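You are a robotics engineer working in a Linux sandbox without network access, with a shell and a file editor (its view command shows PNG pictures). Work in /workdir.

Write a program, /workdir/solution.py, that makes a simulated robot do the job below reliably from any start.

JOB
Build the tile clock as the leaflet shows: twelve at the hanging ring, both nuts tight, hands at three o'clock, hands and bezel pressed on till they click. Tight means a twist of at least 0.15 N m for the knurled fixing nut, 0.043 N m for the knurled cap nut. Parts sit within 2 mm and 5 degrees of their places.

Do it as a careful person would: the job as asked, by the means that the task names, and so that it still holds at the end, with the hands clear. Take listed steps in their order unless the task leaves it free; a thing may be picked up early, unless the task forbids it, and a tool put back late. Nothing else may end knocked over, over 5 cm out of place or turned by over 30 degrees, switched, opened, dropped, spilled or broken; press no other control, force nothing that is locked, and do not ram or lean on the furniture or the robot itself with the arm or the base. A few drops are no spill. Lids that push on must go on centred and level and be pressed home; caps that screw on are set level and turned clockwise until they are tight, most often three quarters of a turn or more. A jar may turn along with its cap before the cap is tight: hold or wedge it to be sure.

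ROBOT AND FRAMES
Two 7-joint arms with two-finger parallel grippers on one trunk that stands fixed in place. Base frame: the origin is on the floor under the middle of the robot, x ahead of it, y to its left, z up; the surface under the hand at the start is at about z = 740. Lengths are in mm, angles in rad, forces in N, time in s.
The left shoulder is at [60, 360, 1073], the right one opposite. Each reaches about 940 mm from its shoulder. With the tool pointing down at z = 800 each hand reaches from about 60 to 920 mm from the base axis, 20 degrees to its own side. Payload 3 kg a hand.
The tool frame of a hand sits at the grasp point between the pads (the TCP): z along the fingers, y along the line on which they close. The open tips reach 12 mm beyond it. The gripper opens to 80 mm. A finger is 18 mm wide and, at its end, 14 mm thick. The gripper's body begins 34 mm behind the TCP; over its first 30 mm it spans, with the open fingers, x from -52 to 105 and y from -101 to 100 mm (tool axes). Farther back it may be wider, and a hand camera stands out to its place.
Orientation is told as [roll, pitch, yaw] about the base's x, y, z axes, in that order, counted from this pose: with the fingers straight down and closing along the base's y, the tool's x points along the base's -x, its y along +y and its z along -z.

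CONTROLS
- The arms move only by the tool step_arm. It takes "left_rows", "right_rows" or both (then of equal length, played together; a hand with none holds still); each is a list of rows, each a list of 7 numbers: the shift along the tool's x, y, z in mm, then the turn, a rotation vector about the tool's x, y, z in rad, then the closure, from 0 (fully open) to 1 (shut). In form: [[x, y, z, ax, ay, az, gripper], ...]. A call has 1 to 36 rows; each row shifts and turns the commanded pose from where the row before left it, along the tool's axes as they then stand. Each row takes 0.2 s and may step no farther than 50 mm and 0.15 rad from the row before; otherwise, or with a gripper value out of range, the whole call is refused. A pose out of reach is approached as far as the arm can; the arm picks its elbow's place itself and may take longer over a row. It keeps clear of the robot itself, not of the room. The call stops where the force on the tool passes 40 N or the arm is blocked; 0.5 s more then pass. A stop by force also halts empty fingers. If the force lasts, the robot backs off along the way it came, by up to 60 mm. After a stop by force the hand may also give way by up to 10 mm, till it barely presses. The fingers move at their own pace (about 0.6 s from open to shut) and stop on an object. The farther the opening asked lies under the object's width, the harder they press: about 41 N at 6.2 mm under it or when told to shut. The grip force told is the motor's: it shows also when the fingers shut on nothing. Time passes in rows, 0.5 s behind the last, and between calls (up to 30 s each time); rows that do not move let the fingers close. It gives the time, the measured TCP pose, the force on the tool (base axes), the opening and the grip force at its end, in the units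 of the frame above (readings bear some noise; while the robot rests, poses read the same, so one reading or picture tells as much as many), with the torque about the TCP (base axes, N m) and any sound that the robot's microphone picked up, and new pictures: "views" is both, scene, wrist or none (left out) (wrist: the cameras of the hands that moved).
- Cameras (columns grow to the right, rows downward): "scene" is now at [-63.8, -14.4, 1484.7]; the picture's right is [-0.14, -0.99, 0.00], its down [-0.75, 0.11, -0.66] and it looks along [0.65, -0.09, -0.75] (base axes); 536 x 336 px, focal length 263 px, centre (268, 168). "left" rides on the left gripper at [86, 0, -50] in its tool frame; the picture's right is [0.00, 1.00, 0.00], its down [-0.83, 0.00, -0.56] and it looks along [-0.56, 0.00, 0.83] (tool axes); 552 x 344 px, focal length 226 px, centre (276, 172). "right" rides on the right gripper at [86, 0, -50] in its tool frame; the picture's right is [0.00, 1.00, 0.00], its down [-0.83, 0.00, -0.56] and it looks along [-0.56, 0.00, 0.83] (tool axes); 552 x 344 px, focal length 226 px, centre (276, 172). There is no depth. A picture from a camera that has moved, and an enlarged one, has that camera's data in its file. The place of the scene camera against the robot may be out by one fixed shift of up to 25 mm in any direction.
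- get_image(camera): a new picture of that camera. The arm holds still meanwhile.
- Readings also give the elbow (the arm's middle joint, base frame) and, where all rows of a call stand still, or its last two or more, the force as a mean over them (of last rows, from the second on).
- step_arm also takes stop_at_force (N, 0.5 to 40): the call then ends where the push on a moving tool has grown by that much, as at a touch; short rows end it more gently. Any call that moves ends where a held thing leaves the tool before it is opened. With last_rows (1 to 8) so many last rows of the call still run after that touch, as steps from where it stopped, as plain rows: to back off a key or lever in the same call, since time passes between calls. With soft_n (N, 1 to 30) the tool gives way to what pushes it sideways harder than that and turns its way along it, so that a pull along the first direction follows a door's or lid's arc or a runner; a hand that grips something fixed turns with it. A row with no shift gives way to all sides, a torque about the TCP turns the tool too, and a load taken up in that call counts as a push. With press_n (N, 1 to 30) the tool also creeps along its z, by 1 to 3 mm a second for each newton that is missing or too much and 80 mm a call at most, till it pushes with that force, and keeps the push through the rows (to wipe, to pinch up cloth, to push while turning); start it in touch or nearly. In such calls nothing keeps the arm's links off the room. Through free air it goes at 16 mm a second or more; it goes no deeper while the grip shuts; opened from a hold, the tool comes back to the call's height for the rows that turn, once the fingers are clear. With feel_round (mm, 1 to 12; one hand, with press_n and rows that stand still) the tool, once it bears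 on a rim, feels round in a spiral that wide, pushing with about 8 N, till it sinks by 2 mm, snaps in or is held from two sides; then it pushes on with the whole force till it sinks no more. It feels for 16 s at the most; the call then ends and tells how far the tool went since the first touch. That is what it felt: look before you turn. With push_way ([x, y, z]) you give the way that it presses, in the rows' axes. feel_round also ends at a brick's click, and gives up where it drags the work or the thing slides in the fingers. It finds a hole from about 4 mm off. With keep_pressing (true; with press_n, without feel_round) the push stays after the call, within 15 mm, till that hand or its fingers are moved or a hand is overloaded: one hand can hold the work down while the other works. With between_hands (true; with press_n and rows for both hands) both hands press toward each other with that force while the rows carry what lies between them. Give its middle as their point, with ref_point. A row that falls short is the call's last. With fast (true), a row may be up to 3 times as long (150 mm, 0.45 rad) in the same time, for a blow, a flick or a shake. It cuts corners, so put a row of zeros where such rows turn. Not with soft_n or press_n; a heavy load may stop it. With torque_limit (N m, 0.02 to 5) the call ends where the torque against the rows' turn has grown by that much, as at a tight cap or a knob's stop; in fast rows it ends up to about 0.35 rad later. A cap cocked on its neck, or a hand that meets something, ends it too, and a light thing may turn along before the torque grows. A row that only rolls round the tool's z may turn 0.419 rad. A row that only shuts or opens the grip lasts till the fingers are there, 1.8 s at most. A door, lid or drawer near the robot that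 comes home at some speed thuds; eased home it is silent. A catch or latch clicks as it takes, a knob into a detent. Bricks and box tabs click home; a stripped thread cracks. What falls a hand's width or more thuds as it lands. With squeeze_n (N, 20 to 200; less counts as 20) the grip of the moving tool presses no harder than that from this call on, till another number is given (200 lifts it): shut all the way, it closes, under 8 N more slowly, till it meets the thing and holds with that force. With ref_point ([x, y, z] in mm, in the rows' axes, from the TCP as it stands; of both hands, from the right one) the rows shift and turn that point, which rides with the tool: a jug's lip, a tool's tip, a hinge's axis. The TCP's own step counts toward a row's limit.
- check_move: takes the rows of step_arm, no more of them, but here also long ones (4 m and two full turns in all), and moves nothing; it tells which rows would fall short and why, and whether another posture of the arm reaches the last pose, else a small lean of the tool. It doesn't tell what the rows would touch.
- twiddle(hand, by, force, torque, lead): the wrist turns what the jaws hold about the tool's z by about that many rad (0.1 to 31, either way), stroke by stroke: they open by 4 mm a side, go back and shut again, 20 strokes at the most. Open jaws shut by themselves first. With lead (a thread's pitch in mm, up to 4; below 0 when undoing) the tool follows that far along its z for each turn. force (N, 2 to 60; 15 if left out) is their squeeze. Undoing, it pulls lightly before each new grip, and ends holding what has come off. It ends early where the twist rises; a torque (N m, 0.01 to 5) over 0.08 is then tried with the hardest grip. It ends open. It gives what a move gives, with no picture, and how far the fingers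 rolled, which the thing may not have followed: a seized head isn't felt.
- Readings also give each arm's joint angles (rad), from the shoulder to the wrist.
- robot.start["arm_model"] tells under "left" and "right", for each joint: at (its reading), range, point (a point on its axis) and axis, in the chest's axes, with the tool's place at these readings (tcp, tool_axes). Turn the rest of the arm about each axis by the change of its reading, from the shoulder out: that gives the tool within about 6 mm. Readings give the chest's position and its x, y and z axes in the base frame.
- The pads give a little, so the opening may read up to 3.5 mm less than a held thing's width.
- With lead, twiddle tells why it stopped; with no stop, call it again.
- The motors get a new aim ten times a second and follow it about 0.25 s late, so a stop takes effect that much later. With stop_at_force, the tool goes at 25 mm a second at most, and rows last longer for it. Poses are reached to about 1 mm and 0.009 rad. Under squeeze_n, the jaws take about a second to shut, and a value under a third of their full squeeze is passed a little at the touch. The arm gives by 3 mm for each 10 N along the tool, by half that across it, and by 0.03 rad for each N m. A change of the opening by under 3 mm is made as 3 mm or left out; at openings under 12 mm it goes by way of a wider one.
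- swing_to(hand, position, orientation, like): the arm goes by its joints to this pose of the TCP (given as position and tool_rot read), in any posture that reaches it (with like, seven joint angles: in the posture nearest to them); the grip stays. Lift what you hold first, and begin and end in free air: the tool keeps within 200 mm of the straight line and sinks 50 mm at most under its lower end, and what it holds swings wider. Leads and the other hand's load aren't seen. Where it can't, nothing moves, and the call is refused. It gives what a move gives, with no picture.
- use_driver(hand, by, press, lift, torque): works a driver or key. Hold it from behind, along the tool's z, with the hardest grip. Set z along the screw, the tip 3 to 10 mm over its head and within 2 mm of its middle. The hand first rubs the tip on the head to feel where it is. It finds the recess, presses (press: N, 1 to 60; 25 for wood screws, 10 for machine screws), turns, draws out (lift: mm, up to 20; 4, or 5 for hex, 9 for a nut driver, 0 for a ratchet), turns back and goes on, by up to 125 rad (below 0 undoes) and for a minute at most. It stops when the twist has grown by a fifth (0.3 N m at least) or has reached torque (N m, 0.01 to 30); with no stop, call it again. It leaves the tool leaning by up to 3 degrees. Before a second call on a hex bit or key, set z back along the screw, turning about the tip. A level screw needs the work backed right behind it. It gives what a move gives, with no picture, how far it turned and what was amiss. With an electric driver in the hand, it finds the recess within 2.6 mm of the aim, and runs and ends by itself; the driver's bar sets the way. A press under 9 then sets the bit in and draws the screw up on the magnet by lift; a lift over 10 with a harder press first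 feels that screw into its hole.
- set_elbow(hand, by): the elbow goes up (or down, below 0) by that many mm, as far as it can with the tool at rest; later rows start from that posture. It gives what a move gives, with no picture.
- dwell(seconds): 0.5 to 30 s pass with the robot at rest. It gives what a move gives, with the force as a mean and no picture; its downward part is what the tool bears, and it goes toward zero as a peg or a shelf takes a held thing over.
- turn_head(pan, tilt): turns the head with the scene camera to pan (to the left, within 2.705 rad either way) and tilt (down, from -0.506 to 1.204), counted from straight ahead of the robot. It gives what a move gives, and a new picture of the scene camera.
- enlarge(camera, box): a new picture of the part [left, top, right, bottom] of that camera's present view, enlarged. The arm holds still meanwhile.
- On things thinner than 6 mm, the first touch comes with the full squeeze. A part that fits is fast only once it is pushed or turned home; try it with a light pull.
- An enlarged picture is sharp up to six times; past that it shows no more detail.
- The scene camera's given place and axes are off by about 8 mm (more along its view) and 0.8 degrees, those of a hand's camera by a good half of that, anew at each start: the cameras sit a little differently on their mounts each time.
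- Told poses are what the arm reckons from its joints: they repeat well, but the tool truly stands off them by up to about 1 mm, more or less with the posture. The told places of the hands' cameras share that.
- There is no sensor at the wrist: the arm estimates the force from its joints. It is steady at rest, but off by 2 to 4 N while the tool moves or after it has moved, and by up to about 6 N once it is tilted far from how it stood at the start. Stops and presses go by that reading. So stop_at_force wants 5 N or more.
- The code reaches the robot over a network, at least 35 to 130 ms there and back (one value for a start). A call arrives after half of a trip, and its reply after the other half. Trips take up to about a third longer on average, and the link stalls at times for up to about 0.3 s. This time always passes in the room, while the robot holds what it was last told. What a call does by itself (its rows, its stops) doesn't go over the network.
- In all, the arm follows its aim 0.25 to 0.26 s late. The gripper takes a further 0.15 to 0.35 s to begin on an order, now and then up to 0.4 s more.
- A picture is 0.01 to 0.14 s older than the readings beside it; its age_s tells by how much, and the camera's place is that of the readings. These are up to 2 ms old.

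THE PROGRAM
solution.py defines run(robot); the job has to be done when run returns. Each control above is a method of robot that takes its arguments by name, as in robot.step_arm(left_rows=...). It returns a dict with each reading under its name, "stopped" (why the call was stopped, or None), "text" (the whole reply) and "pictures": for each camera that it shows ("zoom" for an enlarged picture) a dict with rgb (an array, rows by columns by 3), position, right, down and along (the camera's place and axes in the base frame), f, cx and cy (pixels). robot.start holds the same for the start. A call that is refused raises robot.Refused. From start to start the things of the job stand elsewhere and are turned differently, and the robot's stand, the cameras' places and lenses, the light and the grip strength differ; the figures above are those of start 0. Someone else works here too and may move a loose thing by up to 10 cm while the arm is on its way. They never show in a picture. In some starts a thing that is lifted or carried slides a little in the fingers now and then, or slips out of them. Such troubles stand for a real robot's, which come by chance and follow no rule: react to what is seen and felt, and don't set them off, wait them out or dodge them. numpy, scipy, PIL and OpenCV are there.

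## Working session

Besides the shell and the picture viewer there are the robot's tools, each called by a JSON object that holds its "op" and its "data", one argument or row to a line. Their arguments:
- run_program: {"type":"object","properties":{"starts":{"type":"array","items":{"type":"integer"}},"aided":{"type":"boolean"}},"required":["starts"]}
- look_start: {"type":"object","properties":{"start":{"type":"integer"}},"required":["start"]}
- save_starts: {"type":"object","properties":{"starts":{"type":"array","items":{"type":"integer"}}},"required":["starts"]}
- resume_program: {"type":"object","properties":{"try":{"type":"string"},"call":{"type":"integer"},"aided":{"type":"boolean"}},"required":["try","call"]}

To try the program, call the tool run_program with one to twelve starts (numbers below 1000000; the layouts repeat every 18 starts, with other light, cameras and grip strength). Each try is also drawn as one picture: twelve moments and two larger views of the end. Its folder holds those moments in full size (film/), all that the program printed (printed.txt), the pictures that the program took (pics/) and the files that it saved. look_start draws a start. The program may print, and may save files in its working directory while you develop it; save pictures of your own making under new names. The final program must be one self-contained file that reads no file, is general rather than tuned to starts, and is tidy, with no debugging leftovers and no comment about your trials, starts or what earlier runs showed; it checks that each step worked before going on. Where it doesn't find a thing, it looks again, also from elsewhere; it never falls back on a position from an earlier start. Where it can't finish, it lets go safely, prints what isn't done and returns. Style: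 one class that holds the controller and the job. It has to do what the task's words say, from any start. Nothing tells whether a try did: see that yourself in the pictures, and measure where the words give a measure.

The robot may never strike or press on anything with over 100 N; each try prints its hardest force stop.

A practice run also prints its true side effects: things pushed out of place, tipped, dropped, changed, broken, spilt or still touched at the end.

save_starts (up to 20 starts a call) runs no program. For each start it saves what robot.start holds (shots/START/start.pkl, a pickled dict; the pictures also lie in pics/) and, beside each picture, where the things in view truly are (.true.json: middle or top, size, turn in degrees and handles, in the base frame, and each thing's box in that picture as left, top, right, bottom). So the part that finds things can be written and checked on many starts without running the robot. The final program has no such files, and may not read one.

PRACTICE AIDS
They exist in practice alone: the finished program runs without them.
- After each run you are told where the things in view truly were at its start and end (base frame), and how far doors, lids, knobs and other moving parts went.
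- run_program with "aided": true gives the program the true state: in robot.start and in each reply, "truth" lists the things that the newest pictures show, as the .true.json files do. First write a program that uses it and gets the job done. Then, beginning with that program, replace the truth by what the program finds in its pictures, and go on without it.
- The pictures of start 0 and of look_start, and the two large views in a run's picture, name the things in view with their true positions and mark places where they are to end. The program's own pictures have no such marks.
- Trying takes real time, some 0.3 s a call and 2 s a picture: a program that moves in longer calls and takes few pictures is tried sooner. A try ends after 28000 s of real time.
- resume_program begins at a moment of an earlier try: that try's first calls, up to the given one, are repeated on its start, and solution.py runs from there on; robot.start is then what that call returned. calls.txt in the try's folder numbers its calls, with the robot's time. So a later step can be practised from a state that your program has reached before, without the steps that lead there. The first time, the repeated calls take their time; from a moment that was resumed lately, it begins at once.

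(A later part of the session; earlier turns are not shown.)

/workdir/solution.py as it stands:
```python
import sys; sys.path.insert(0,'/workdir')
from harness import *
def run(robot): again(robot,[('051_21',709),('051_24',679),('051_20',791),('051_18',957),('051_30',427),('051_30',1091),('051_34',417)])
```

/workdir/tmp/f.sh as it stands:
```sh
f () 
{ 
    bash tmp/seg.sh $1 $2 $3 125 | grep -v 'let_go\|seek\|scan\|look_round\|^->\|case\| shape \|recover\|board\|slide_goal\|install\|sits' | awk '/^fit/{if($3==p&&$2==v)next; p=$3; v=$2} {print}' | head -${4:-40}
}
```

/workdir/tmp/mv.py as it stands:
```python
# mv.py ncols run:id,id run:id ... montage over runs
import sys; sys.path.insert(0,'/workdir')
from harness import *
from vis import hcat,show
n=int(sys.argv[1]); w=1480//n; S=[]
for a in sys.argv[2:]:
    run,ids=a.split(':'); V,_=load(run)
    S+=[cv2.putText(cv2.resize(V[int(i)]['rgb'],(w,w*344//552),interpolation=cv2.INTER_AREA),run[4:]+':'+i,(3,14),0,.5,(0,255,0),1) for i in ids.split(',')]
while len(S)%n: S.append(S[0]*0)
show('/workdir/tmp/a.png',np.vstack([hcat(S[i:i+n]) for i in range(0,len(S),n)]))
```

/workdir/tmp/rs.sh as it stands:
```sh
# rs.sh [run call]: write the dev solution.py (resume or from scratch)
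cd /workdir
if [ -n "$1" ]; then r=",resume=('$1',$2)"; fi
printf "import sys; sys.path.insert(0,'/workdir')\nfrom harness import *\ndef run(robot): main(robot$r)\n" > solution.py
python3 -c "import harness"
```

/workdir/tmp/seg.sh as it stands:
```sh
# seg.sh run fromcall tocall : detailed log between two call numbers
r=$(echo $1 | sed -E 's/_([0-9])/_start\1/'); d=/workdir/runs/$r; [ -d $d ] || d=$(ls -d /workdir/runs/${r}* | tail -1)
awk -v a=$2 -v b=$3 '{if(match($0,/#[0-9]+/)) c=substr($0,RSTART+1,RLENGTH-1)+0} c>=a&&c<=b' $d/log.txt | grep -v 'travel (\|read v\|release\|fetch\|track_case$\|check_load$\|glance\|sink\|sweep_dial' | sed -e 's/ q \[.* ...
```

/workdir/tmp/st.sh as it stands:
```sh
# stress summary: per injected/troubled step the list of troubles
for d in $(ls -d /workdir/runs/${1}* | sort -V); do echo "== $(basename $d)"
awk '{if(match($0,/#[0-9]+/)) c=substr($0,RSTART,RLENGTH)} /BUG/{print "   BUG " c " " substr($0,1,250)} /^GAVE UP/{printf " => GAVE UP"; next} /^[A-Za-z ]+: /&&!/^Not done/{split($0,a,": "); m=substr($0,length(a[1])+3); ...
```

```bash
cd /workdir && grep -n -i 'force' runs/056_start20/log.txt | grep -v stop_at_force | grep -v twiddle | cut -c1-200 | head; grep -i 'force\|40' runs/056_start20/calls.txt | grep -v ' s step_arm$\| s swing_to$\| s enlarge$' | head -5; ls runs/056_start20; . tmp/f.sh; f 057_18 957 1030 60; echo -----; f 058_30 427 490 40
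```

```text
calls.txt
film
film.png
log.txt
pics
printed.txt
solution.py
states.pkl
views.pkl
fit [v3] disc 0.83 (465.5 -58.9 763.2|0.0|-0.1 0.2)
#980 t1357 r17 L recognise hour hand (507.5 16.2 739.3|-80.0|0.0 0.0) True
fit [v5] hour hand 0.89 (493.8 25.0 768.7|-76.5|3.5 4.1)
fit [v5] minute hand 0.54 (493.8 25.1 768.8|-76.1|3.6 4.1)
identify v5 hour hand
#981 t1357 r18 L pinpoint hour hand
fit [v6] hour hand 0.91 (492.1 25.7 772.5|-76.0|4.2 5.1)
fit [v6 v7] hour hand 0.17 (497.2 19.2 760.8|-76.9|3.1 1.2)
plan 0.82 right (0.0 0.0 12.7|180.0|0.0 0.0)
#988 t1369 r25 R pick hour hand (0.0 0.0 12.7|180.0|0.0 0.0)
fit [v8] hour hand 0.91 (489.5 27.4 776.0|-76.9|7.2 6.5)
fit [v8] minute hand 0.60 (489.4 27.8 775.7|-76.8|7.3 6.5)
identify v8 hour hand
lower (488.3 25.6 804.5|103.1|-7.2 -6.5) -> 0.82
fit [v8 v9] hour hand 0.90 (489.6 27.5 776.0|-76.9|7.2 6.6)
#997 stop (488.6 26.1 790.3|102.8|-7.1 -6.5) F [-0.8, -1.3, 1.4] w 24.70 | None 
lower (488.3 25.7 788.5|103.1|-7.2 -6.6) -> 1.78
settle (488.4 26.0 790.2|102.9|-7.2 -6.5) err [ 0.06  0.31 -0.1 ]
held (-0.4 0.0 -14.2|-179.8|0.0 0.1) w 13.90 28.50
#1002 t1385 r36 R offer (0.0 -0.0 20.0|-90.0|0.0 0.0)
#1002 t1385 r36 R convey (465.5 -58.1 797.5|84.5|0.0 0.1)
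fit [v11] hour hand 0.82 (465.9 -59.0 808.8|-95.6|-0.0 0.2)
held (-0.3 -0.0 -12.8|-180.0|0.0 0.2) w 13.90 27.40
lower (465.3 -58.4 815.0|84.7|0.0 0.2) -> 0.18
settle (465.1 -58.5 815.2|84.9|0.1 0.0) err [-0.19 -0.12  0.18]
#1007 stop (465.6 -57.9 797.3|84.9|0.1 0.0) F [-0.3, -1.5, 2.6] w 13.90 | None 
lower (465.1 -58.5 794.5|84.9|0.1 0.0) -> 2.78
#1008 stop (465.6 -57.9 797.3|84.9|0.1 0.0) F [-0.2, -1.1, 1.2] w 13.90 | None 
lower (465.6 -57.9 794.5|84.9|0.1 0.0) -> 2.78
#1009 t1393 r43 R confirm hour hand 1
#1009 t1393 r43 R measure hour hand 0.40
#1013 t1396 r48 R aim hour hand
#1013 t1396 r48 R press hour hand
lower (465.0 -58.9 819.7|84.7|0.0 0.0) -> -0.62
settle (464.7 -58.9 820.4|84.9|0.1 0.0) err [-0.34 -0.01  0.68]
#1019 stop (464.9 -58.9 802.5|84.4|-0.2 0.1) F [0.0, -1.3, 1.4] w 7.70 | None 
lower (465.0 -58.9 800.7|84.7|0.0 0.0) -> 1.78
#1020 step_arm {'press_n': 12} (465.1 -58.8 802.1|84.4|-0.2 -0.0) F [-4.1, -4.0, 13.7] w 7.90 | None | heard None 
#1021 step_arm {'press_n': 18} (465.1 -58.8 802.0|84.5|-0.3 -0.1) F [-4.9, -2.8, 18.0] w 7.90 | None | heard None 
#1022 step_arm {'press_n': 24} (465.2 -58.9 801.1|84.4|-0.3 -0.0) F [-8.3, -6.7, 25.4] w 7.90 | None | heard snap 
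#1023 t1413 r61 R confirm hour hand 0
#1023 t1413 r61 R measure hour hand 0.40
END calls 1027 views 16 real 66 fitted 17
-----
#449 t591 r14 R recognise tile (654.4 -65.5 739.8|170.0|0.0 0.0) True
fit [v3] tile 0.77 (653.6 -68.0 749.2|168.2|2.3 13.0)
identify v3 None
#450 t591 r15 R recognise tile (699.4 -32.5 784.8|50.0|0.0 0.0) True
fit [v4] tile 0.58 (700.9 -30.9 782.9|49.2|1.5 -4.5)
identify v4 None
#451 t591 r15 R recognise tile (651.4 -32.5 784.8|130.0|0.0 0.0) True
fit [v5] tile 0.62 (651.4 -32.7 785.4|137.7|-2.6 -1.1)
identify v5 None
#452 t591 r16 R recognise tile (741.4 -5.5 769.8|70.0|0.0 0.0) True
fit [v6] tile 0.58 (744.7 -1.8 767.2|76.3|-1.1 1.4)
identify v6 I
#455 t595 r18 R recognise tile (648.4 -65.5 739.8|170.0|0.0 0.0) True
fit [v8] tile 0.68 (651.1 -68.7 749.8|171.6|1.4 2.0)
identify v8 V
#456 t595 r19 R pinpoint V
fit [v9] V 0.75 (653.0 -66.0 753.2|172.4|-15.9 12.3)
fit [v9 v10] V 0.35 (657.9 -63.7 746.3|171.1|-14.6 14.9)
plan 2.56 right (0.0 0.0 17.0|-90.0|0.0 0.0)
#460 t601 r23 R pick V (0.0 0.0 17.0|-90.0|0.0 0.0)
fit [v11] V 0.91 (652.7 -64.1 753.6|175.9|-27.1 5.6)
identify v11 V
lower (650.5 -71.7 778.6|83.3|-5.0 -27.2) -> 1.06
fit [v11 v12] V 0.55 (652.8 -64.1 753.5|175.9|-27.1 5.7)
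lower (649.7 -71.7 768.5|81.0|-7.5 -27.8) -> -0.64
settle (649.4 -72.0 769.1|80.8|-7.4 -27.5) err [-0.33 -0.34  0.56]
held (-0.1 0.0 -17.3|90.3|-0.3 0.0) w 49.00 31.10
#469 t613 r30 R offer (-56.3 -32.5 -4.0|-150.0|0.0 0.0)
#469 t613 r30 R convey (633.9 7.1 776.9|122.5|0.0 0.3)
fit [v14] V 0.69 (634.1 6.3 779.7|-147.1|-0.5 0.1)
held (-0.4 0.2 -17.1|90.2|-0.7 0.1) w 49.00 30.80
lower (634.7 7.6 782.7|122.6|0.1 0.7) -> -0.39
settle (634.8 7.8 783.0|122.7|-0.4 0.5) err [0.13 0.23 0.31]
#476 stop (634.8 7.9 779.4|122.7|-0.4 0.5) F [-0.2, -0.6, -0.5] w 49.00 | None 
lower (634.8 7.8 775.2|122.7|-0.4 0.5) -> 4.21
#477 stop (634.5 7.8 779.1|122.7|-0.6 0.5) F [-0.3, -0.4, -0.7] w 49.00 | None 
lower (634.8 7.9 775.2|122.7|-0.4 0.5) -> 3.91
fit [v15] V 0.53 (634.8 7.2 762.0|-147.2|-0.2 0.6)
held (-0.5 0.2 -17.1|90.1|-0.7 0.1) w 49.00 30.80
#479 step_arm {'press_n': 8, 'feel_round': 2} (632.9 8.8 777.2|121.1|0.1 0.9) F [2.4, 2.4, 7.0] w 49.00 | None | heard None 
```

```bash
cd /workdir && for s in 18 20; do grep -n 'row [0-9]' runs/051_start$s/log.txt | grep -v 'as much as was asked\|feel_round' | cut -c1-220 | head -5; done
```

```text
1263:     #633 step_arm {'stop_at_force': 7} (525.8 -29.9 776.9|-64.6|0.2 0.1) F [0.4, 2.2, 1.1] w 49.00 | row 2 (left hand): the force on the tool passed its limit at 40 N (the readings are from after the  | heard None 
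787:    #387 step_arm {} (760.1 -249.1 774.7|39.0|-0.0 0.3) F [1.3, -3.7, 0.9] w 5.10 | row 6 (right hand): the held thing left the tool; the commanded pose is now the measured one | heard None 
788:    !! convey stopped in row 6 (right hand): the held thing left the tool; the commanded pose is now the measured one (760.1 -249.1 774.7|39.0|-0.0 0.3) [0.101, 0.901, 0.068, 1.489, -0.08, 0.761, -0.478] 
789:V: stopped in row 6 (right hand): the held thing left the tool; the commanded pose is now the measured one
838:    #411 step_arm {} (658.9 -142.2 796.5|78.2|-0.1 0.6) F [1.5, -2.8, 0.1] w 37.60 | row 12 (right hand): the held thing left the tool; the commanded pose is now the measured one | heard None 
839:    !! convey stopped in row 12 (right hand): the held thing left the tool; the commanded pose is now the measured one (658.9 -142.2 796.5|78.2|-0.1 0.6) [0.176, 0.681, 0.18, 1.852, -0.208, 0.63, -0.878] 
```

{"op": "resume_program", "data": {
  "try": "051_start30",
  "call": 1091
}}

```text
start 30: the program ran to its end; ended at 1833 s after 176 calls; force stops 0; side effects: none; picture: runs/059_start30/film.png
truly, at the start (base frame, mm): round walnut clock case middle [707.0, -3.0, 770.0], turned -88.0 degrees; hour one tile middle [600.0, -164.0, 745.0], turned -77.0 degrees; hour two tile middle [519.0, -229.0, 745.0], turned -71.0 degrees; hour three tile middle [705.0, 199.0, 745.0], turned -88.0 degrees; hour four tile middle [701.0, -180.0, 745.0], turned -136.0 degrees; hour five tile middle [878.0, -314.0, 745.0], turned 4.0 degrees; hour six tile middle [777.0, 153.0, 745.0], turned -89.0 degrees; hour seven tile middle [820.0, -185.0, 745.0], turned -103.0 degrees; hour eight tile middle [872.0, 253.0, 745.0], turned 55.0 degrees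; hour nine tile middle [703.0, -266.0, 745.0], turned -66.0 degrees; hour ten tile middle [613.0, 165.0, 745.0], turned -34.0 degrees; hour eleven tile middle [523.0, 151.0, 745.0], turned -53.0 degrees; hour twelve tile middle [654.0, 272.0, 745.0], turned -95.0 degrees; blue centre disc middle [696.0, 442.0, 760.0], turned -98.0 degrees; thick steel washer middle [680.0, 381.0, 758.0], turned -98.0 degrees; knurled fixing nut middle [728.0, 375.0, 757.0], turned -98.0 degrees
truly, at the end (base frame, mm): round walnut clock case middle [698.0, 15.0, 770.0], turned -85.0 degrees; hour one tile middle [741.0, -13.0, 765.0], turned -115.0 degrees; hour two tile middle [719.0, -39.0, 765.0], turned -145.0 degrees; hour three tile middle [688.0, -50.0, 765.0], turned -175.0 degrees; hour four tile middle [654.0, -45.0, 765.0], turned 155.0 degrees; hour five tile middle [629.0, -24.0, 765.0], turned 124.0 degrees; hour six tile middle [617.0, 9.0, 765.0], turned 95.0 degrees; hour seven tile middle [624.0, 41.0, 765.0], turned 64.0 degrees; hour eight tile middle [704.0, 213.0, 745.0], turned 66.0 degrees; hour nine tile middle [677.0, 78.0, 765.0], turned 5.0 degrees; hour ten tile middle [631.0, 203.0, 745.0], turned 136.0 degrees; hour eleven tile middle [735.0, 51.0, 765.0], turned -55.0 degrees; hour twelve tile middle [747.0, 19.0, 765.0], turned -86.0 degrees; blue centre disc middle [682.0, 14.0, 768.0], turned -150.0 degrees; thick steel washer middle [666.0, 220.0, 741.0], turned -151.0 degrees; knurled fixing nut middle [682.0, 14.0, 775.0], turned 142.0 degrees
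fitted 17 calls 1267 real 251
```

{"op": "resume_program", "data": {
  "try": "051_start34",
  "call": 417
}}

```text
start 34: the program ran to its end; ended at 579 s after 48 calls; force stops 0; side effects: none; picture: runs/060_start34/film.png
truly, at the start (base frame, mm): round walnut clock case middle [649.0, -64.0, 770.0], turned -84.0 degrees; hour one tile middle [519.0, -230.0, 745.0], turned -134.0 degrees; hour two tile middle [438.0, -400.0, 745.0], turned -14.0 degrees; hour three tile middle [603.0, 103.0, 745.0], turned -77.0 degrees; hour four tile middle [635.0, -235.0, 745.0], turned -119.0 degrees; hour five tile middle [840.0, -306.0, 745.0], turned 179.0 degrees; hour six tile middle [707.0, 97.0, 745.0], turned -82.0 degrees; hour seven tile middle [751.0, -234.0, 745.0], turned -76.0 degrees; hour eight tile middle [684.0, 224.0, 745.0], turned 106.0 degrees; hour nine tile middle [730.0, -338.0, 745.0], turned 100.0 degrees; hour ten tile middle [468.0, 174.0, 745.0], turned -126.0 degrees; hour eleven tile middle [424.0, 35.0, 745.0], turned 127.0 degrees; hour twelve tile middle [592.0, 217.0, 745.0], turned -26.0 degrees; blue centre disc middle [503.0, 365.0, 760.0], turned -71.0 degrees; thick steel washer middle [515.0, 304.0, 758.0], turned -71.0 degrees; knurled fixing nut middle [561.0, 319.0, 757.0], turned -71.0 degrees
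truly, at the end (base frame, mm): round walnut clock case middle [651.0, -19.0, 770.0], turned -85.0 degrees; hour one tile middle [693.0, -48.0, 765.0], turned -115.0 degrees; hour two tile middle [673.0, -74.0, 765.0], turned -145.0 degrees; hour three tile middle [641.0, -85.0, 765.0], turned -175.0 degrees; hour four tile middle [607.0, -79.0, 765.0], turned 155.0 degrees; hour five tile middle [582.0, -57.0, 765.0], turned 125.0 degrees; hour six tile middle [570.0, -26.0, 765.0], turned 95.0 degrees; hour seven tile middle [751.0, -234.0, 745.0], turned -76.0 degrees; hour eight tile middle [684.0, 224.0, 745.0], turned 106.0 degrees; hour nine tile middle [629.0, 45.0, 765.0], turned 5.0 degrees; hour ten tile middle [468.0, 174.0, 745.0], turned -126.0 degrees; hour eleven tile middle [424.0, 35.0, 745.0], turned 127.0 degrees; hour twelve tile middle [700.0, -14.0, 765.0], turned -85.0 degrees; blue centre disc middle [503.0, 365.0, 760.0], turned -71.0 degrees; thick steel washer middle [515.0, 304.0, 758.0], turned -71.0 degrees; knurled fixing nut middle [561.0, 319.0, 757.0], turned -71.0 degrees
fitted 8 calls 465 real 44
```

```bash
cd /workdir && python3 tmp/mv.py 2 051_30:292,293 059_30:2,3; bash tmp/st.sh 059
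```

```text
== 059_start30

  V: #1154 does not go in; #1209 does not go in;
```

View /workdir/tmp/a.png

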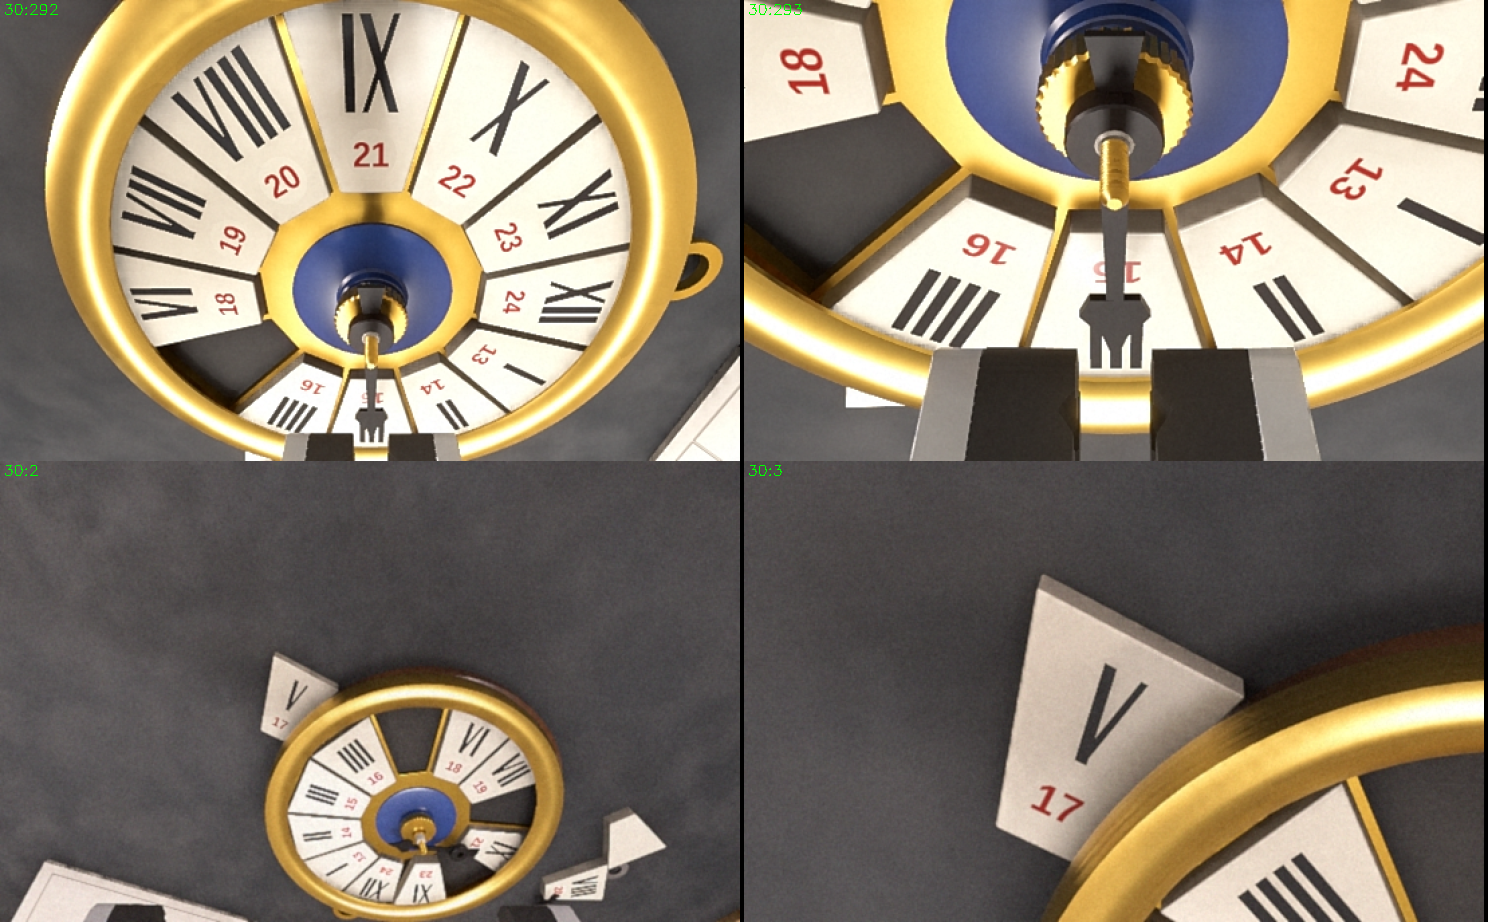

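```bash
cd /workdir; bash tmp/rs.sh; cat solution.py
```

```text
import sys; sys.path.insert(0,'/workdir')
from harness import *
def run(robot): main(robot)
```

{"op": "run_program", "data": {
  "starts": [42,43,44,45,46,47,48,49,50,51,52,53]
}}

```text
start 42: the program ran to its end; ended at 1221 s after 666 calls; force stops 0; side effects: none; picture: runs/061_start42/film.png
truly, at the start (base frame, mm): round walnut clock case middle [602.0, -61.0, 770.0], turned -93.0 degrees; hour one tile middle [404.0, -183.0, 745.0], turned 32.0 degrees; hour two tile middle [590.0, -357.0, 745.0], turned -34.0 degrees; hour three tile middle [640.0, 122.0, 745.0], turned -110.0 degrees; hour four tile middle [629.0, -245.0, 745.0], turned -93.0 degrees; hour five tile middle [817.0, -306.0, 745.0], turned -85.0 degrees; hour six tile middle [744.0, 152.0, 745.0], turned -90.0 degrees; hour seven tile middle [709.0, -264.0, 745.0], turned -112.0 degrees; hour eight tile middle [724.0, 231.0, 745.0], turned 165.0 degrees; hour nine tile middle [693.0, -339.0, 745.0], turned 105.0 degrees; hour ten tile middle [496.0, 237.0, 745.0], turned 12.0 degrees; hour eleven tile middle [561.0, 112.0, 745.0], turned -71.0 degrees; hour twelve tile middle [574.0, 216.0, 745.0], turned -12.0 degrees; blue centre disc middle [558.0, 371.0, 760.0], turned -83.0 degrees; thick steel washer middle [558.0, 308.0, 758.0], turned -83.0 degrees; knurled fixing nut middle [605.0, 314.0, 757.0], turned -83.0 degrees
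truly, at the end (base frame, mm): round walnut clock case middle [600.0, -62.0, 770.0], turned -93.0 degrees; hour one tile middle [638.0, -96.0, 765.0], turned -124.0 degrees; hour two tile middle [613.0, -118.0, 765.0], turned -153.0 degrees; hour three tile middle [580.0, -126.0, 765.0], turned 177.0 degrees; hour four tile middle [549.0, -115.0, 765.0], turned 147.0 degrees; hour five tile middle [526.0, -89.0, 765.0], turned 117.0 degrees; hour six tile middle [519.0, -57.0, 765.0], turned 87.0 degrees; hour seven tile middle [530.0, -25.0, 765.0], turned 57.0 degrees; hour eight tile middle [555.0, -3.0, 765.0], turned 27.0 degrees; hour nine tile middle [588.0, 4.0, 765.0], turned -3.0 degrees; hour ten tile middle [619.0, -7.0, 765.0], turned -33.0 degrees; hour eleven tile middle [642.0, -32.0, 765.0], turned -63.0 degrees; hour twelve tile middle [648.0, -65.0, 765.0], turned -93.0 degrees; blue centre disc middle [584.0, -60.0, 768.0], turned -125.0 degrees; thick steel washer middle [584.0, -61.0, 773.0], turned 175.0 degrees; knurled fixing nut middle [584.0, -61.0, 778.0], turned 147.0 degrees
fitted 19 calls 666 real 1191

start 43: the program ran to its end; ended at 1316 s after 783 calls; force stops 0; side effects: none; picture: runs/061_start43/film.png
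truly, at the start (base frame, mm): round walnut clock case middle [623.0, -71.0, 770.0], turned -96.0 degrees; hour one tile middle [444.0, -198.0, 745.0], turned -106.0 degrees; hour two tile middle [451.0, -332.0, 745.0], turned -74.0 degrees; hour three tile middle [675.0, 102.0, 745.0], turned -70.0 degrees; hour four tile middle [600.0, -237.0, 745.0], turned -109.0 degrees; hour five tile middle [838.0, -284.0, 745.0], turned -62.0 degrees; hour six tile middle [766.0, 106.0, 745.0], turned 58.0 degrees; hour seven tile middle [689.0, -245.0, 745.0], turned -90.0 degrees; hour eight tile middle [729.0, 219.0, 745.0], turned 65.0 degrees; hour nine tile middle [616.0, -356.0, 745.0], turned 173.0 degrees; hour ten tile middle [378.0, 75.0, 745.0], turned -87.0 degrees; hour eleven tile middle [593.0, 104.0, 745.0], turned -79.0 degrees; hour twelve tile middle [587.0, 224.0, 745.0], turned 146.0 degrees; blue centre disc middle [488.0, 383.0, 760.0], turned -95.0 degrees; thick steel washer middle [475.0, 322.0, 758.0], turned -95.0 degrees; knurled fixing nut middle [523.0, 318.0, 757.0], turned -95.0 degrees
truly, at the end (base frame, mm): round walnut clock case middle [621.0, -70.0, 770.0], turned -97.0 degrees; hour one tile middle [657.0, -107.0, 765.0], turned -127.0 degrees; hour two tile middle [630.0, -127.0, 765.0], turned -157.0 degrees; hour three tile middle [597.0, -132.0, 765.0], turned 173.0 degrees; hour four tile middle [566.0, -119.0, 765.0], turned 143.0 degrees; hour five tile middle [545.0, -92.0, 765.0], turned 113.0 degrees; hour six tile middle [540.0, -59.0, 765.0], turned 83.0 degrees; hour seven tile middle [553.0, -28.0, 765.0], turned 53.0 degrees; hour eight tile middle [580.0, -8.0, 765.0], turned 23.0 degrees; hour nine tile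 middle [613.0, -3.0, 765.0], turned -7.0 degrees; hour ten tile middle [644.0, -16.0, 765.0], turned -37.0 degrees; hour eleven tile middle [665.0, -43.0, 765.0], turned -67.0 degrees; hour twelve tile middle [669.0, -76.0, 765.0], turned -97.0 degrees; blue centre disc middle [605.0, -68.0, 768.0], turned -128.0 degrees; thick steel washer middle [605.0, -68.0, 773.0], turned 171.0 degrees; knurled fixing nut middle [605.0, -68.0, 778.0], turned 137.0 degrees
fitted 19 calls 783 real 1360

start 44: the program ran to its end; ended at 1376 s after 758 calls; force stops 0; side effects: none; picture: runs/061_start44/film.png
truly, at the start (base frame, mm): round walnut clock case middle [648.0, -58.0, 770.0], turned -89.0 degrees; hour one tile middle [444.0, -120.0, 745.0], turned 27.0 degrees; hour two tile middle [540.0, -441.0, 745.0], turned 56.0 degrees; hour three tile middle [644.0, 110.0, 745.0], turned -95.0 degrees; hour four tile middle [633.0, -226.0, 745.0], turned -126.0 degrees; hour five tile middle [852.0, -346.0, 745.0], turned -21.0 degrees; hour six tile middle [738.0, 99.0, 745.0], turned -76.0 degrees; hour seven tile middle [719.0, -240.0, 745.0], turned -63.0 degrees; hour eight tile middle [742.0, 178.0, 745.0], turned -92.0 degrees; hour nine tile middle [646.0, -354.0, 745.0], turned -80.0 degrees; hour ten tile middle [365.0, 27.0, 745.0], turned 43.0 degrees; hour eleven tile middle [466.0, -20.0, 745.0], turned -66.0 degrees; hour twelve tile middle [666.0, 188.0, 745.0], turned -119.0 degrees; blue centre disc middle [602.0, 328.0, 760.0], turned -74.0 degrees; thick steel washer middle [612.0, 266.0, 758.0], turned -74.0 degrees; knurled fixing nut middle [658.0, 280.0, 757.0], turned -74.0 degrees
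truly, at the end (base frame, mm): round walnut clock case middle [647.0, -57.0, 770.0], turned -89.0 degrees; hour one tile middle [688.0, -89.0, 765.0], turned -119.0 degrees; hour two tile middle [664.0, -113.0, 765.0], turned -149.0 degrees; hour three tile middle [632.0, -122.0, 765.0], turned -179.0 degrees; hour four tile middle [599.0, -114.0, 765.0], turned 151.0 degrees; hour five tile middle [576.0, -91.0, 765.0], turned 121.0 degrees; hour six tile middle [566.0, -59.0, 765.0], turned 91.0 degrees; hour seven tile middle [574.0, -27.0, 765.0], turned 61.0 degrees; hour eight tile middle [598.0, -2.0, 765.0], turned 31.0 degrees; hour nine tile middle [629.0, 7.0, 765.0], turned 1.0 degrees; hour ten tile middle [662.0, -1.0, 765.0], turned -29.0 degrees; hour eleven tile middle [686.0, -24.0, 765.0], turned -59.0 degrees; hour twelve tile middle [695.0, -57.0, 765.0], turned -89.0 degrees; blue centre disc middle [632.0, -58.0, 768.0], turned -118.0 degrees; thick steel washer middle [632.0, -58.0, 773.0], turned 180.0 degrees; knurled fixing nut middle [631.0, -58.0, 778.0], turned 157.0 degrees
fitted 19 calls 758 real 1311

start 45: the program ran to its end; ended at 1610 s after 859 calls; force stops 0; side effects: none; picture: runs/061_start45/film.png
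truly, at the start (base frame, mm): round walnut clock case middle [746.0, -55.0, 770.0], turned -92.0 degrees; hour one tile middle [564.0, -222.0, 745.0], turned -88.0 degrees; hour two tile middle [575.0, -303.0, 745.0], turned 88.0 degrees; hour three tile middle [747.0, 125.0, 745.0], turned -99.0 degrees; hour four tile middle [755.0, -234.0, 745.0], turned -122.0 degrees; hour five tile middle [852.0, -373.0, 745.0], turned -72.0 degrees; hour six tile middle [826.0, 113.0, 745.0], turned -65.0 degrees; hour seven tile middle [861.0, -248.0, 745.0], turned -88.0 degrees; hour eight tile middle [827.0, 209.0, 745.0], turned -121.0 degrees; hour nine tile middle [739.0, -324.0, 745.0], turned -68.0 degrees; hour ten tile middle [544.0, 177.0, 745.0], turned -62.0 degrees; hour eleven tile middle [510.0, 44.0, 745.0], turned 91.0 degrees; hour twelve tile middle [676.0, 105.0, 745.0], turned -88.0 degrees; blue centre disc middle [757.0, 356.0, 760.0], turned -75.0 degrees; thick steel washer middle [766.0, 294.0, 758.0], turned -75.0 degrees; knurled fixing nut middle [812.0, 307.0, 757.0], turned -75.0 degrees
truly, at the end (base frame, mm): round walnut clock case middle [703.0, -60.0, 770.0], turned -93.0 degrees; hour one tile middle [742.0, -94.0, 765.0], turned -123.0 degrees; hour two tile middle [717.0, -117.0, 765.0], turned -153.0 degrees; hour three tile middle [684.0, -124.0, 765.0], turned 177.0 degrees; hour four tile middle [652.0, -114.0, 765.0], turned 147.0 degrees; hour five tile middle [630.0, -89.0, 765.0], turned 117.0 degrees; hour six tile middle [623.0, -56.0, 765.0], turned 87.0 degrees; hour seven tile middle [633.0, -24.0, 765.0], turned 57.0 degrees; hour eight tile middle [658.0, -2.0, 765.0], turned 27.0 degrees; hour nine tile middle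 [691.0, 5.0, 765.0], turned -3.0 degrees; hour ten tile middle [723.0, -5.0, 765.0], turned -33.0 degrees; hour eleven tile middle [745.0, -30.0, 765.0], turned -63.0 degrees; hour twelve tile middle [752.0, -63.0, 765.0], turned -93.0 degrees; blue centre disc middle [688.0, -59.0, 768.0], turned -118.0 degrees; thick steel washer middle [688.0, -60.0, 773.0], turned 176.0 degrees; knurled fixing nut middle [687.0, -59.0, 778.0], turned 158.0 degrees
fitted 19 calls 859 real 1679

start 46: the program ran to its end; ended at 1729 s after 990 calls; force stops 0; side effects: none; picture: runs/061_start46/film.png
truly, at the start (base frame, mm): round walnut clock case middle [601.0, -78.0, 770.0], turned -95.0 degrees; hour one tile middle [486.0, -270.0, 745.0], turned 71.0 degrees; hour two tile middle [540.0, -368.0, 745.0], turned 92.0 degrees; hour three tile middle [595.0, 123.0, 745.0], turned 44.0 degrees; hour four tile middle [584.0, -259.0, 745.0], turned -90.0 degrees; hour five tile middle [731.0, -339.0, 745.0], turned -49.0 degrees; hour six tile middle [731.0, 111.0, 745.0], turned 9.0 degrees; hour seven tile middle [694.0, -243.0, 745.0], turned -88.0 degrees; hour eight tile middle [746.0, 201.0, 745.0], turned 134.0 degrees; hour nine tile middle [616.0, -390.0, 745.0], turned 97.0 degrees; hour ten tile middle [504.0, 219.0, 745.0], turned -6.0 degrees; hour eleven tile middle [410.0, 85.0, 745.0], turned 175.0 degrees; hour twelve tile middle [635.0, 218.0, 745.0], turned -134.0 degrees; blue centre disc middle [622.0, 387.0, 760.0], turned -100.0 degrees; thick steel washer middle [603.0, 327.0, 758.0], turned -100.0 degrees; knurled fixing nut middle [650.0, 319.0, 757.0], turned -100.0 degrees
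truly, at the end (base frame, mm): round walnut clock case middle [567.0, -124.0, 770.0], turned -97.0 degrees; hour one tile middle [602.0, -161.0, 765.0], turned -127.0 degrees; hour two tile middle [576.0, -182.0, 765.0], turned -157.0 degrees; hour three tile middle [543.0, -186.0, 765.0], turned 173.0 degrees; hour four tile middle [512.0, -174.0, 765.0], turned 143.0 degrees; hour five tile middle [491.0, -147.0, 765.0], turned 113.0 degrees; hour six tile middle [486.0, -114.0, 765.0], turned 82.0 degrees; hour seven tile middle [499.0, -83.0, 765.0], turned 53.0 degrees; hour eight tile middle [526.0, -63.0, 765.0], turned 23.0 degrees; hour nine tile middle [559.0, -58.0, 765.0], turned -7.0 degrees; hour ten tile middle [590.0, -71.0, 765.0], turned -37.0 degrees; hour eleven tile middle [610.0, -97.0, 765.0], turned -68.0 degrees; hour twelve tile middle [615.0, -130.0, 765.0], turned -97.0 degrees; blue centre disc middle [551.0, -123.0, 768.0], turned -127.0 degrees; knurled fixing nut middle [551.0, -122.0, 778.0], turned 109.0 degrees; short spade hand middle [548.0, -143.0, 786.0], turned -97.0 degrees
fitted 19 calls 990 real 1737

start 47: the program ran to its end; ended at 1318 s after 704 calls; force stops 0; side effects: none; picture: runs/061_start47/film.png
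truly, at the start (base frame, mm): round walnut clock case middle [581.0, -67.0, 770.0], turned -87.0 degrees; hour one tile middle [553.0, -252.0, 745.0], turned -74.0 degrees; hour two tile middle [435.0, -314.0, 745.0], turned -176.0 degrees; hour three tile middle [644.0, 92.0, 745.0], turned -93.0 degrees; hour four tile middle [645.0, -247.0, 745.0], turned -119.0 degrees; hour five tile middle [721.0, -336.0, 745.0], turned 3.0 degrees; hour six tile middle [743.0, 109.0, 745.0], turned -46.0 degrees; hour seven tile middle [736.0, -225.0, 745.0], turned -107.0 degrees; hour eight tile middle [837.0, 190.0, 745.0], turned 60.0 degrees; hour nine tile middle [606.0, -341.0, 745.0], turned -88.0 degrees; hour ten tile middle [560.0, 190.0, 745.0], turned -107.0 degrees; hour eleven tile middle [537.0, 112.0, 745.0], turned -42.0 degrees; hour twelve tile middle [655.0, 187.0, 745.0], turned -114.0 degrees; blue centre disc middle [584.0, 329.0, 760.0], turned -82.0 degrees; thick steel washer middle [584.0, 267.0, 758.0], turned -82.0 degrees; knurled fixing nut middle [632.0, 273.0, 757.0], turned -82.0 degrees
truly, at the end (base frame, mm): round walnut clock case middle [578.0, -67.0, 770.0], turned -87.0 degrees; hour one tile middle [619.0, -97.0, 765.0], turned -117.0 degrees; hour two tile middle [597.0, -121.0, 765.0], turned -147.0 degrees; hour three tile middle [565.0, -132.0, 765.0], turned -177.0 degrees; hour four tile middle [533.0, -125.0, 765.0], turned 152.0 degrees; hour five tile middle [508.0, -102.0, 765.0], turned 123.0 degrees; hour six tile middle [497.0, -70.0, 765.0], turned 92.0 degrees; hour seven tile middle [505.0, -38.0, 765.0], turned 63.0 degrees; hour eight tile middle [527.0, -13.0, 765.0], turned 33.0 degrees; hour nine tile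 middle [559.0, -3.0, 765.0], turned 3.0 degrees; hour ten tile middle [591.0, -10.0, 765.0], turned -27.0 degrees; hour eleven tile middle [617.0, -32.0, 765.0], turned -57.0 degrees; hour twelve tile middle [627.0, -64.0, 765.0], turned -87.0 degrees; blue centre disc middle [563.0, -67.0, 768.0], turned -117.0 degrees; thick steel washer middle [563.0, -67.0, 773.0], turned -179.0 degrees; knurled fixing nut middle [562.0, -67.0, 778.0], turned 125.0 degrees
fitted 19 calls 704 real 1322

start 48: the program ran to its end; ended at 1353 s after 777 calls; force stops 0; side effects: none; picture: runs/061_start48/film.png
truly, at the start (base frame, mm): round walnut clock case middle [707.0, -3.0, 770.0], turned -88.0 degrees; hour one tile middle [600.0, -164.0, 745.0], turned -77.0 degrees; hour two tile middle [519.0, -229.0, 745.0], turned -71.0 degrees; hour three tile middle [705.0, 199.0, 745.0], turned -88.0 degrees; hour four tile middle [701.0, -180.0, 745.0], turned -136.0 degrees; hour five tile middle [878.0, -314.0, 745.0], turned 4.0 degrees; hour six tile middle [777.0, 153.0, 745.0], turned -89.0 degrees; hour seven tile middle [820.0, -185.0, 745.0], turned -103.0 degrees; hour eight tile middle [872.0, 253.0, 745.0], turned 55.0 degrees; hour nine tile middle [703.0, -266.0, 745.0], turned -66.0 degrees; hour ten tile middle [613.0, 165.0, 745.0], turned -34.0 degrees; hour eleven tile middle [523.0, 151.0, 745.0], turned -53.0 degrees; hour twelve tile middle [654.0, 272.0, 745.0], turned -95.0 degrees; blue centre disc middle [696.0, 442.0, 760.0], turned -98.0 degrees; thick steel washer middle [680.0, 381.0, 758.0], turned -98.0 degrees; knurled fixing nut middle [728.0, 375.0, 757.0], turned -98.0 degrees
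truly, at the end (base frame, mm): round walnut clock case middle [707.0, -4.0, 770.0], turned -88.0 degrees; hour one tile middle [748.0, -35.0, 765.0], turned -119.0 degrees; hour two tile middle [725.0, -59.0, 765.0], turned -148.0 degrees; hour three tile middle [693.0, -69.0, 765.0], turned -179.0 degrees; hour four tile middle [661.0, -61.0, 765.0], turned 152.0 degrees; hour five tile middle [636.0, -38.0, 765.0], turned 122.0 degrees; hour six tile middle [627.0, -6.0, 765.0], turned 92.0 degrees; hour seven tile middle [634.0, 26.0, 765.0], turned 61.0 degrees; hour eight tile middle [657.0, 50.0, 765.0], turned 32.0 degrees; hour nine tile middle [690.0, 60.0, 765.0], turned 2.0 degrees; hour ten tile middle [722.0, 52.0, 765.0], turned -28.0 degrees; hour eleven tile middle [747.0, 29.0, 765.0], turned -58.0 degrees; hour twelve tile middle [756.0, -3.0, 765.0], turned -88.0 degrees; blue centre disc middle [692.0, -4.0, 768.0], turned -117.0 degrees; thick steel washer middle [692.0, -4.0, 773.0], turned -180.0 degrees; knurled fixing nut middle [691.0, -4.0, 778.0], turned 170.0 degrees
fitted 19 calls 777 real 1305

start 49: the program ran to its end; ended at 1289 s after 715 calls; force stops 0; side effects: none; picture: runs/061_start49/film.png
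truly, at the start (base frame, mm): round walnut clock case middle [590.0, -72.0, 770.0], turned -83.0 degrees; hour one tile middle [509.0, -278.0, 745.0], turned 100.0 degrees; hour two tile middle [533.0, -343.0, 745.0], turned -91.0 degrees; hour three tile middle [648.0, 139.0, 745.0], turned -72.0 degrees; hour four tile middle [638.0, -240.0, 745.0], turned -115.0 degrees; hour five tile middle [725.0, -338.0, 745.0], turned -71.0 degrees; hour six tile middle [762.0, 120.0, 745.0], turned -73.0 degrees; hour seven tile middle [731.0, -248.0, 745.0], turned -79.0 degrees; hour eight tile middle [840.0, 185.0, 745.0], turned 7.0 degrees; hour nine tile middle [633.0, -333.0, 745.0], turned -75.0 degrees; hour ten tile middle [397.0, 148.0, 745.0], turned -148.0 degrees; hour eleven tile middle [497.0, 113.0, 745.0], turned -65.0 degrees; hour twelve tile middle [588.0, 233.0, 745.0], turned 163.0 degrees; blue centre disc middle [625.0, 394.0, 760.0], turned -98.0 degrees; thick steel washer middle [609.0, 334.0, 758.0], turned -98.0 degrees; knurled fixing nut middle [656.0, 327.0, 757.0], turned -98.0 degrees
truly, at the end (base frame, mm): round walnut clock case middle [588.0, -71.0, 770.0], turned -83.0 degrees; hour one tile middle [632.0, -98.0, 765.0], turned -113.0 degrees; hour two tile middle [612.0, -125.0, 765.0], turned -143.0 degrees; hour three tile middle [580.0, -137.0, 765.0], turned -173.0 degrees; hour four tile middle [548.0, -133.0, 765.0], turned 157.0 degrees; hour five tile middle [521.0, -112.0, 765.0], turned 127.0 degrees; hour six tile middle [509.0, -81.0, 765.0], turned 97.0 degrees; hour seven tile middle [513.0, -48.0, 765.0], turned 67.0 degrees; hour eight tile middle [534.0, -22.0, 765.0], turned 37.0 degrees; hour nine tile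 middle [564.0, -9.0, 765.0], turned 7.0 degrees; hour ten tile middle [598.0, -14.0, 765.0], turned -23.0 degrees; hour eleven tile middle [624.0, -34.0, 765.0], turned -53.0 degrees; hour twelve tile middle [637.0, -65.0, 765.0], turned -83.0 degrees; blue centre disc middle [572.0, -73.0, 768.0], turned -111.0 degrees; thick steel washer middle [572.0, -73.0, 773.0], turned -175.0 degrees; knurled fixing nut middle [573.0, -73.0, 778.0], turned 171.0 degrees
fitted 19 calls 715 real 1323

start 50: the program ran to its end; ended at 1471 s after 821 calls; force stops 1, the hardest at 40 N; side effects: none; picture: runs/061_start50/film.png
truly, at the start (base frame, mm): round walnut clock case middle [624.0, -57.0, 770.0], turned -86.0 degrees; hour one tile middle [568.0, -224.0, 745.0], turned -111.0 degrees; hour two tile middle [481.0, -273.0, 745.0], turned -109.0 degrees; hour three tile middle [632.0, 123.0, 745.0], turned 91.0 degrees; hour four tile middle [650.0, -228.0, 745.0], turned -102.0 degrees; hour five tile middle [728.0, -308.0, 745.0], turned -64.0 degrees; hour six tile middle [771.0, 109.0, 745.0], turned -80.0 degrees; hour seven tile middle [752.0, -231.0, 745.0], turned 116.0 degrees; hour eight tile middle [727.0, 192.0, 745.0], turned 131.0 degrees; hour nine tile middle [643.0, -342.0, 745.0], turned -90.0 degrees; hour ten tile middle [424.0, 239.0, 745.0], turned -177.0 degrees; hour eleven tile middle [465.0, 112.0, 745.0], turned -178.0 degrees; hour twelve tile middle [604.0, 189.0, 745.0], turned -82.0 degrees; blue centre disc middle [636.0, 369.0, 760.0], turned -103.0 degrees; thick steel washer middle [614.0, 310.0, 758.0], turned -103.0 degrees; knurled fixing nut middle [661.0, 299.0, 757.0], turned -103.0 degrees
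truly, at the end (base frame, mm): round walnut clock case middle [622.0, -58.0, 770.0], turned -85.0 degrees; hour one tile middle [664.0, -87.0, 765.0], turned -115.0 degrees; hour two tile middle [642.0, -112.0, 765.0], turned -145.0 degrees; hour three tile middle [611.0, -124.0, 765.0], turned -175.0 degrees; hour four tile middle [578.0, -118.0, 765.0], turned 155.0 degrees; hour five tile middle [552.0, -96.0, 765.0], turned 125.0 degrees; hour six tile middle [541.0, -64.0, 765.0], turned 95.0 degrees; hour seven tile middle [547.0, -31.0, 765.0], turned 65.0 degrees; hour eight tile middle [569.0, -6.0, 765.0], turned 35.0 degrees; hour nine tile middle [600.0, 5.0, 765.0], turned 5.0 degrees; hour ten tile middle [633.0, -1.0, 765.0], turned -25.0 degrees; hour eleven tile middle [659.0, -22.0, 765.0], turned -55.0 degrees; hour twelve tile middle [670.0, -54.0, 765.0], turned -85.0 degrees; blue centre disc middle [606.0, -59.0, 768.0], turned -117.0 degrees; knurled fixing nut middle [606.0, -59.0, 778.0], turned 143.0 degrees; short spade hand middle [607.0, -80.0, 786.0], turned -85.0 degrees
fitted 19 calls 821 real 1551

start 51: the program ran to its end; ended at 1030 s after 755 calls; force stops 0; side effects: none; picture: runs/061_start51/film.png
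truly, at the start (base frame, mm): round walnut clock case middle [664.0, -76.0, 770.0], turned -86.0 degrees; hour one tile middle [419.0, -197.0, 745.0], turned 70.0 degrees; hour two tile middle [455.0, -353.0, 745.0], turned -165.0 degrees; hour three tile middle [649.0, 100.0, 745.0], turned -97.0 degrees; hour four tile middle [569.0, -254.0, 745.0], turned -159.0 degrees; hour five tile middle [698.0, -310.0, 745.0], turned 50.0 degrees; hour six tile middle [752.0, 131.0, 745.0], turned -79.0 degrees; hour seven tile middle [707.0, -236.0, 745.0], turned -97.0 degrees; hour eight tile middle [753.0, 241.0, 745.0], turned -45.0 degrees; hour nine tile middle [589.0, -361.0, 745.0], turned -20.0 degrees; hour ten tile middle [452.0, 219.0, 745.0], turned -97.0 degrees; hour eleven tile middle [452.0, 77.0, 745.0], turned 110.0 degrees; hour twelve tile middle [668.0, 199.0, 745.0], turned 176.0 degrees; blue centre disc middle [495.0, 366.0, 760.0], turned -77.0 degrees; thick steel washer middle [501.0, 304.0, 758.0], turned -77.0 degrees; knurled fixing nut middle [547.0, 315.0, 757.0], turned -77.0 degrees
truly, at the end (base frame, mm): round walnut clock case middle [685.0, -24.0, 770.0], turned -87.0 degrees; hour one tile middle [727.0, -54.0, 765.0], turned -117.0 degrees; hour two tile middle [705.0, -79.0, 765.0], turned -147.0 degrees; hour three tile middle [673.0, -89.0, 765.0], turned -177.0 degrees; hour four tile middle [640.0, -82.0, 765.0], turned 153.0 degrees; hour five tile middle [615.0, -60.0, 765.0], turned 123.0 degrees; hour six tile middle [605.0, -28.0, 765.0], turned 93.0 degrees; hour seven tile middle [612.0, 5.0, 765.0], turned 63.0 degrees; hour eight tile middle [634.0, 30.0, 765.0], turned 33.0 degrees; hour nine tile middle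 [667.0, 40.0, 765.0], turned 3.0 degrees; hour ten tile middle [700.0, 33.0, 765.0], turned -27.0 degrees; hour eleven tile middle [732.0, 16.0, 767.0], turned -56.0 degrees; hour twelve tile middle [735.0, -21.0, 765.0], turned -87.0 degrees; blue centre disc middle [495.0, 366.0, 760.0], turned -77.0 degrees; thick steel washer middle [501.0, 304.0, 758.0], turned -77.0 degrees; knurled fixing nut middle [547.0, 315.0, 757.0], turned -77.0 degrees
fitted 11 calls 755 real 792

start 52: the program ran to its end; ended at 1348 s after 786 calls; force stops 0; side effects: none; picture: runs/061_start52/film.png
truly, at the start (base frame, mm): round walnut clock case middle [649.0, -64.0, 770.0], turned -84.0 degrees; hour one tile middle [519.0, -230.0, 745.0], turned -134.0 degrees; hour two tile middle [439.0, -400.0, 745.0], turned -14.0 degrees; hour three tile middle [603.0, 104.0, 745.0], turned -77.0 degrees; hour four tile middle [635.0, -235.0, 745.0], turned -119.0 degrees; hour five tile middle [840.0, -306.0, 745.0], turned 179.0 degrees; hour six tile middle [707.0, 98.0, 745.0], turned -82.0 degrees; hour seven tile middle [751.0, -234.0, 745.0], turned -76.0 degrees; hour eight tile middle [684.0, 224.0, 745.0], turned 106.0 degrees; hour nine tile middle [730.0, -338.0, 745.0], turned 100.0 degrees; hour ten tile middle [467.0, 174.0, 745.0], turned -126.0 degrees; hour eleven tile middle [424.0, 35.0, 745.0], turned 127.0 degrees; hour twelve tile middle [592.0, 218.0, 745.0], turned -26.0 degrees; blue centre disc middle [503.0, 365.0, 760.0], turned -71.0 degrees; thick steel washer middle [515.0, 304.0, 758.0], turned -71.0 degrees; knurled fixing nut middle [561.0, 319.0, 757.0], turned -71.0 degrees
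truly, at the end (base frame, mm): round walnut clock case middle [649.0, -63.0, 770.0], turned -84.0 degrees; hour one tile middle [693.0, -91.0, 765.0], turned -114.0 degrees; hour two tile middle [671.0, -117.0, 765.0], turned -144.0 degrees; hour three tile middle [640.0, -129.0, 765.0], turned -174.0 degrees; hour four tile middle [607.0, -124.0, 765.0], turned 156.0 degrees; hour five tile middle [581.0, -102.0, 765.0], turned 126.0 degrees; hour six tile middle [569.0, -71.0, 765.0], turned 96.0 degrees; hour seven tile middle [574.0, -38.0, 765.0], turned 66.0 degrees; hour eight tile middle [596.0, -13.0, 765.0], turned 36.0 degrees; hour nine tile middle [627.0, -1.0, 765.0], turned 6.0 degrees; hour ten tile middle [660.0, -6.0, 765.0], turned -24.0 degrees; hour eleven tile middle [686.0, -27.0, 765.0], turned -54.0 degrees; hour twelve tile middle [698.0, -59.0, 765.0], turned -84.0 degrees; blue centre disc middle [633.0, -65.0, 768.0], turned -113.0 degrees; thick steel washer middle [633.0, -65.0, 773.0], turned -176.0 degrees; knurled fixing nut middle [633.0, -65.0, 778.0], turned 168.0 degrees
fitted 19 calls 786 real 1337

start 53: the program ran to its end; ended at 1494 s after 863 calls; force stops 1, the hardest at 40 N; side effects: none; picture: runs/061_start53/film.png
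truly, at the start (base frame, mm): round walnut clock case middle [785.0, -92.0, 770.0], turned -88.0 degrees; hour one tile middle [627.0, -259.0, 745.0], turned -17.0 degrees; hour two tile middle [603.0, -359.0, 745.0], turned -103.0 degrees; hour three tile middle [755.0, 106.0, 745.0], turned -94.0 degrees; hour four tile middle [744.0, -257.0, 745.0], turned -122.0 degrees; hour five tile middle [897.0, -362.0, 745.0], turned 54.0 degrees; hour six tile middle [849.0, 119.0, 745.0], turned -80.0 degrees; hour seven tile middle [829.0, -280.0, 745.0], turned -83.0 degrees; hour eight tile middle [843.0, 200.0, 745.0], turned 43.0 degrees; hour nine tile middle [712.0, -362.0, 745.0], turned 74.0 degrees; hour ten tile middle [536.0, 209.0, 745.0], turned 16.0 degrees; hour eleven tile middle [581.0, 9.0, 745.0], turned -34.0 degrees; hour twelve tile middle [729.0, 179.0, 745.0], turned -79.0 degrees; blue centre disc middle [714.0, 362.0, 760.0], turned -85.0 degrees; thick steel washer middle [711.0, 300.0, 758.0], turned -85.0 degrees; knurled fixing nut middle [759.0, 304.0, 757.0], turned -85.0 degrees
truly, at the end (base frame, mm): round walnut clock case middle [718.0, -66.0, 770.0], turned -87.0 degrees; hour one tile middle [760.0, -96.0, 765.0], turned -117.0 degrees; hour two tile middle [737.0, -121.0, 765.0], turned -147.0 degrees; hour three tile middle [706.0, -131.0, 765.0], turned -177.0 degrees; hour four tile middle [673.0, -124.0, 765.0], turned 153.0 degrees; hour five tile middle [648.0, -102.0, 765.0], turned 123.0 degrees; hour six tile middle [638.0, -70.0, 765.0], turned 92.0 degrees; hour seven tile middle [645.0, -37.0, 765.0], turned 63.0 degrees; hour eight tile middle [667.0, -13.0, 765.0], turned 33.0 degrees; hour nine tile middle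 [699.0, -2.0, 765.0], turned 3.0 degrees; hour ten tile middle [732.0, -10.0, 765.0], turned -27.0 degrees; hour eleven tile middle [757.0, -32.0, 765.0], turned -57.0 degrees; hour twelve tile middle [767.0, -64.0, 765.0], turned -87.0 degrees; blue centre disc middle [703.0, -67.0, 768.0], turned -117.0 degrees; thick steel washer middle [702.0, -67.0, 773.0], turned -179.0 degrees; knurled fixing nut middle [702.0, -67.0, 778.0], turned 167.0 degrees
fitted 19 calls 863 real 1499
```

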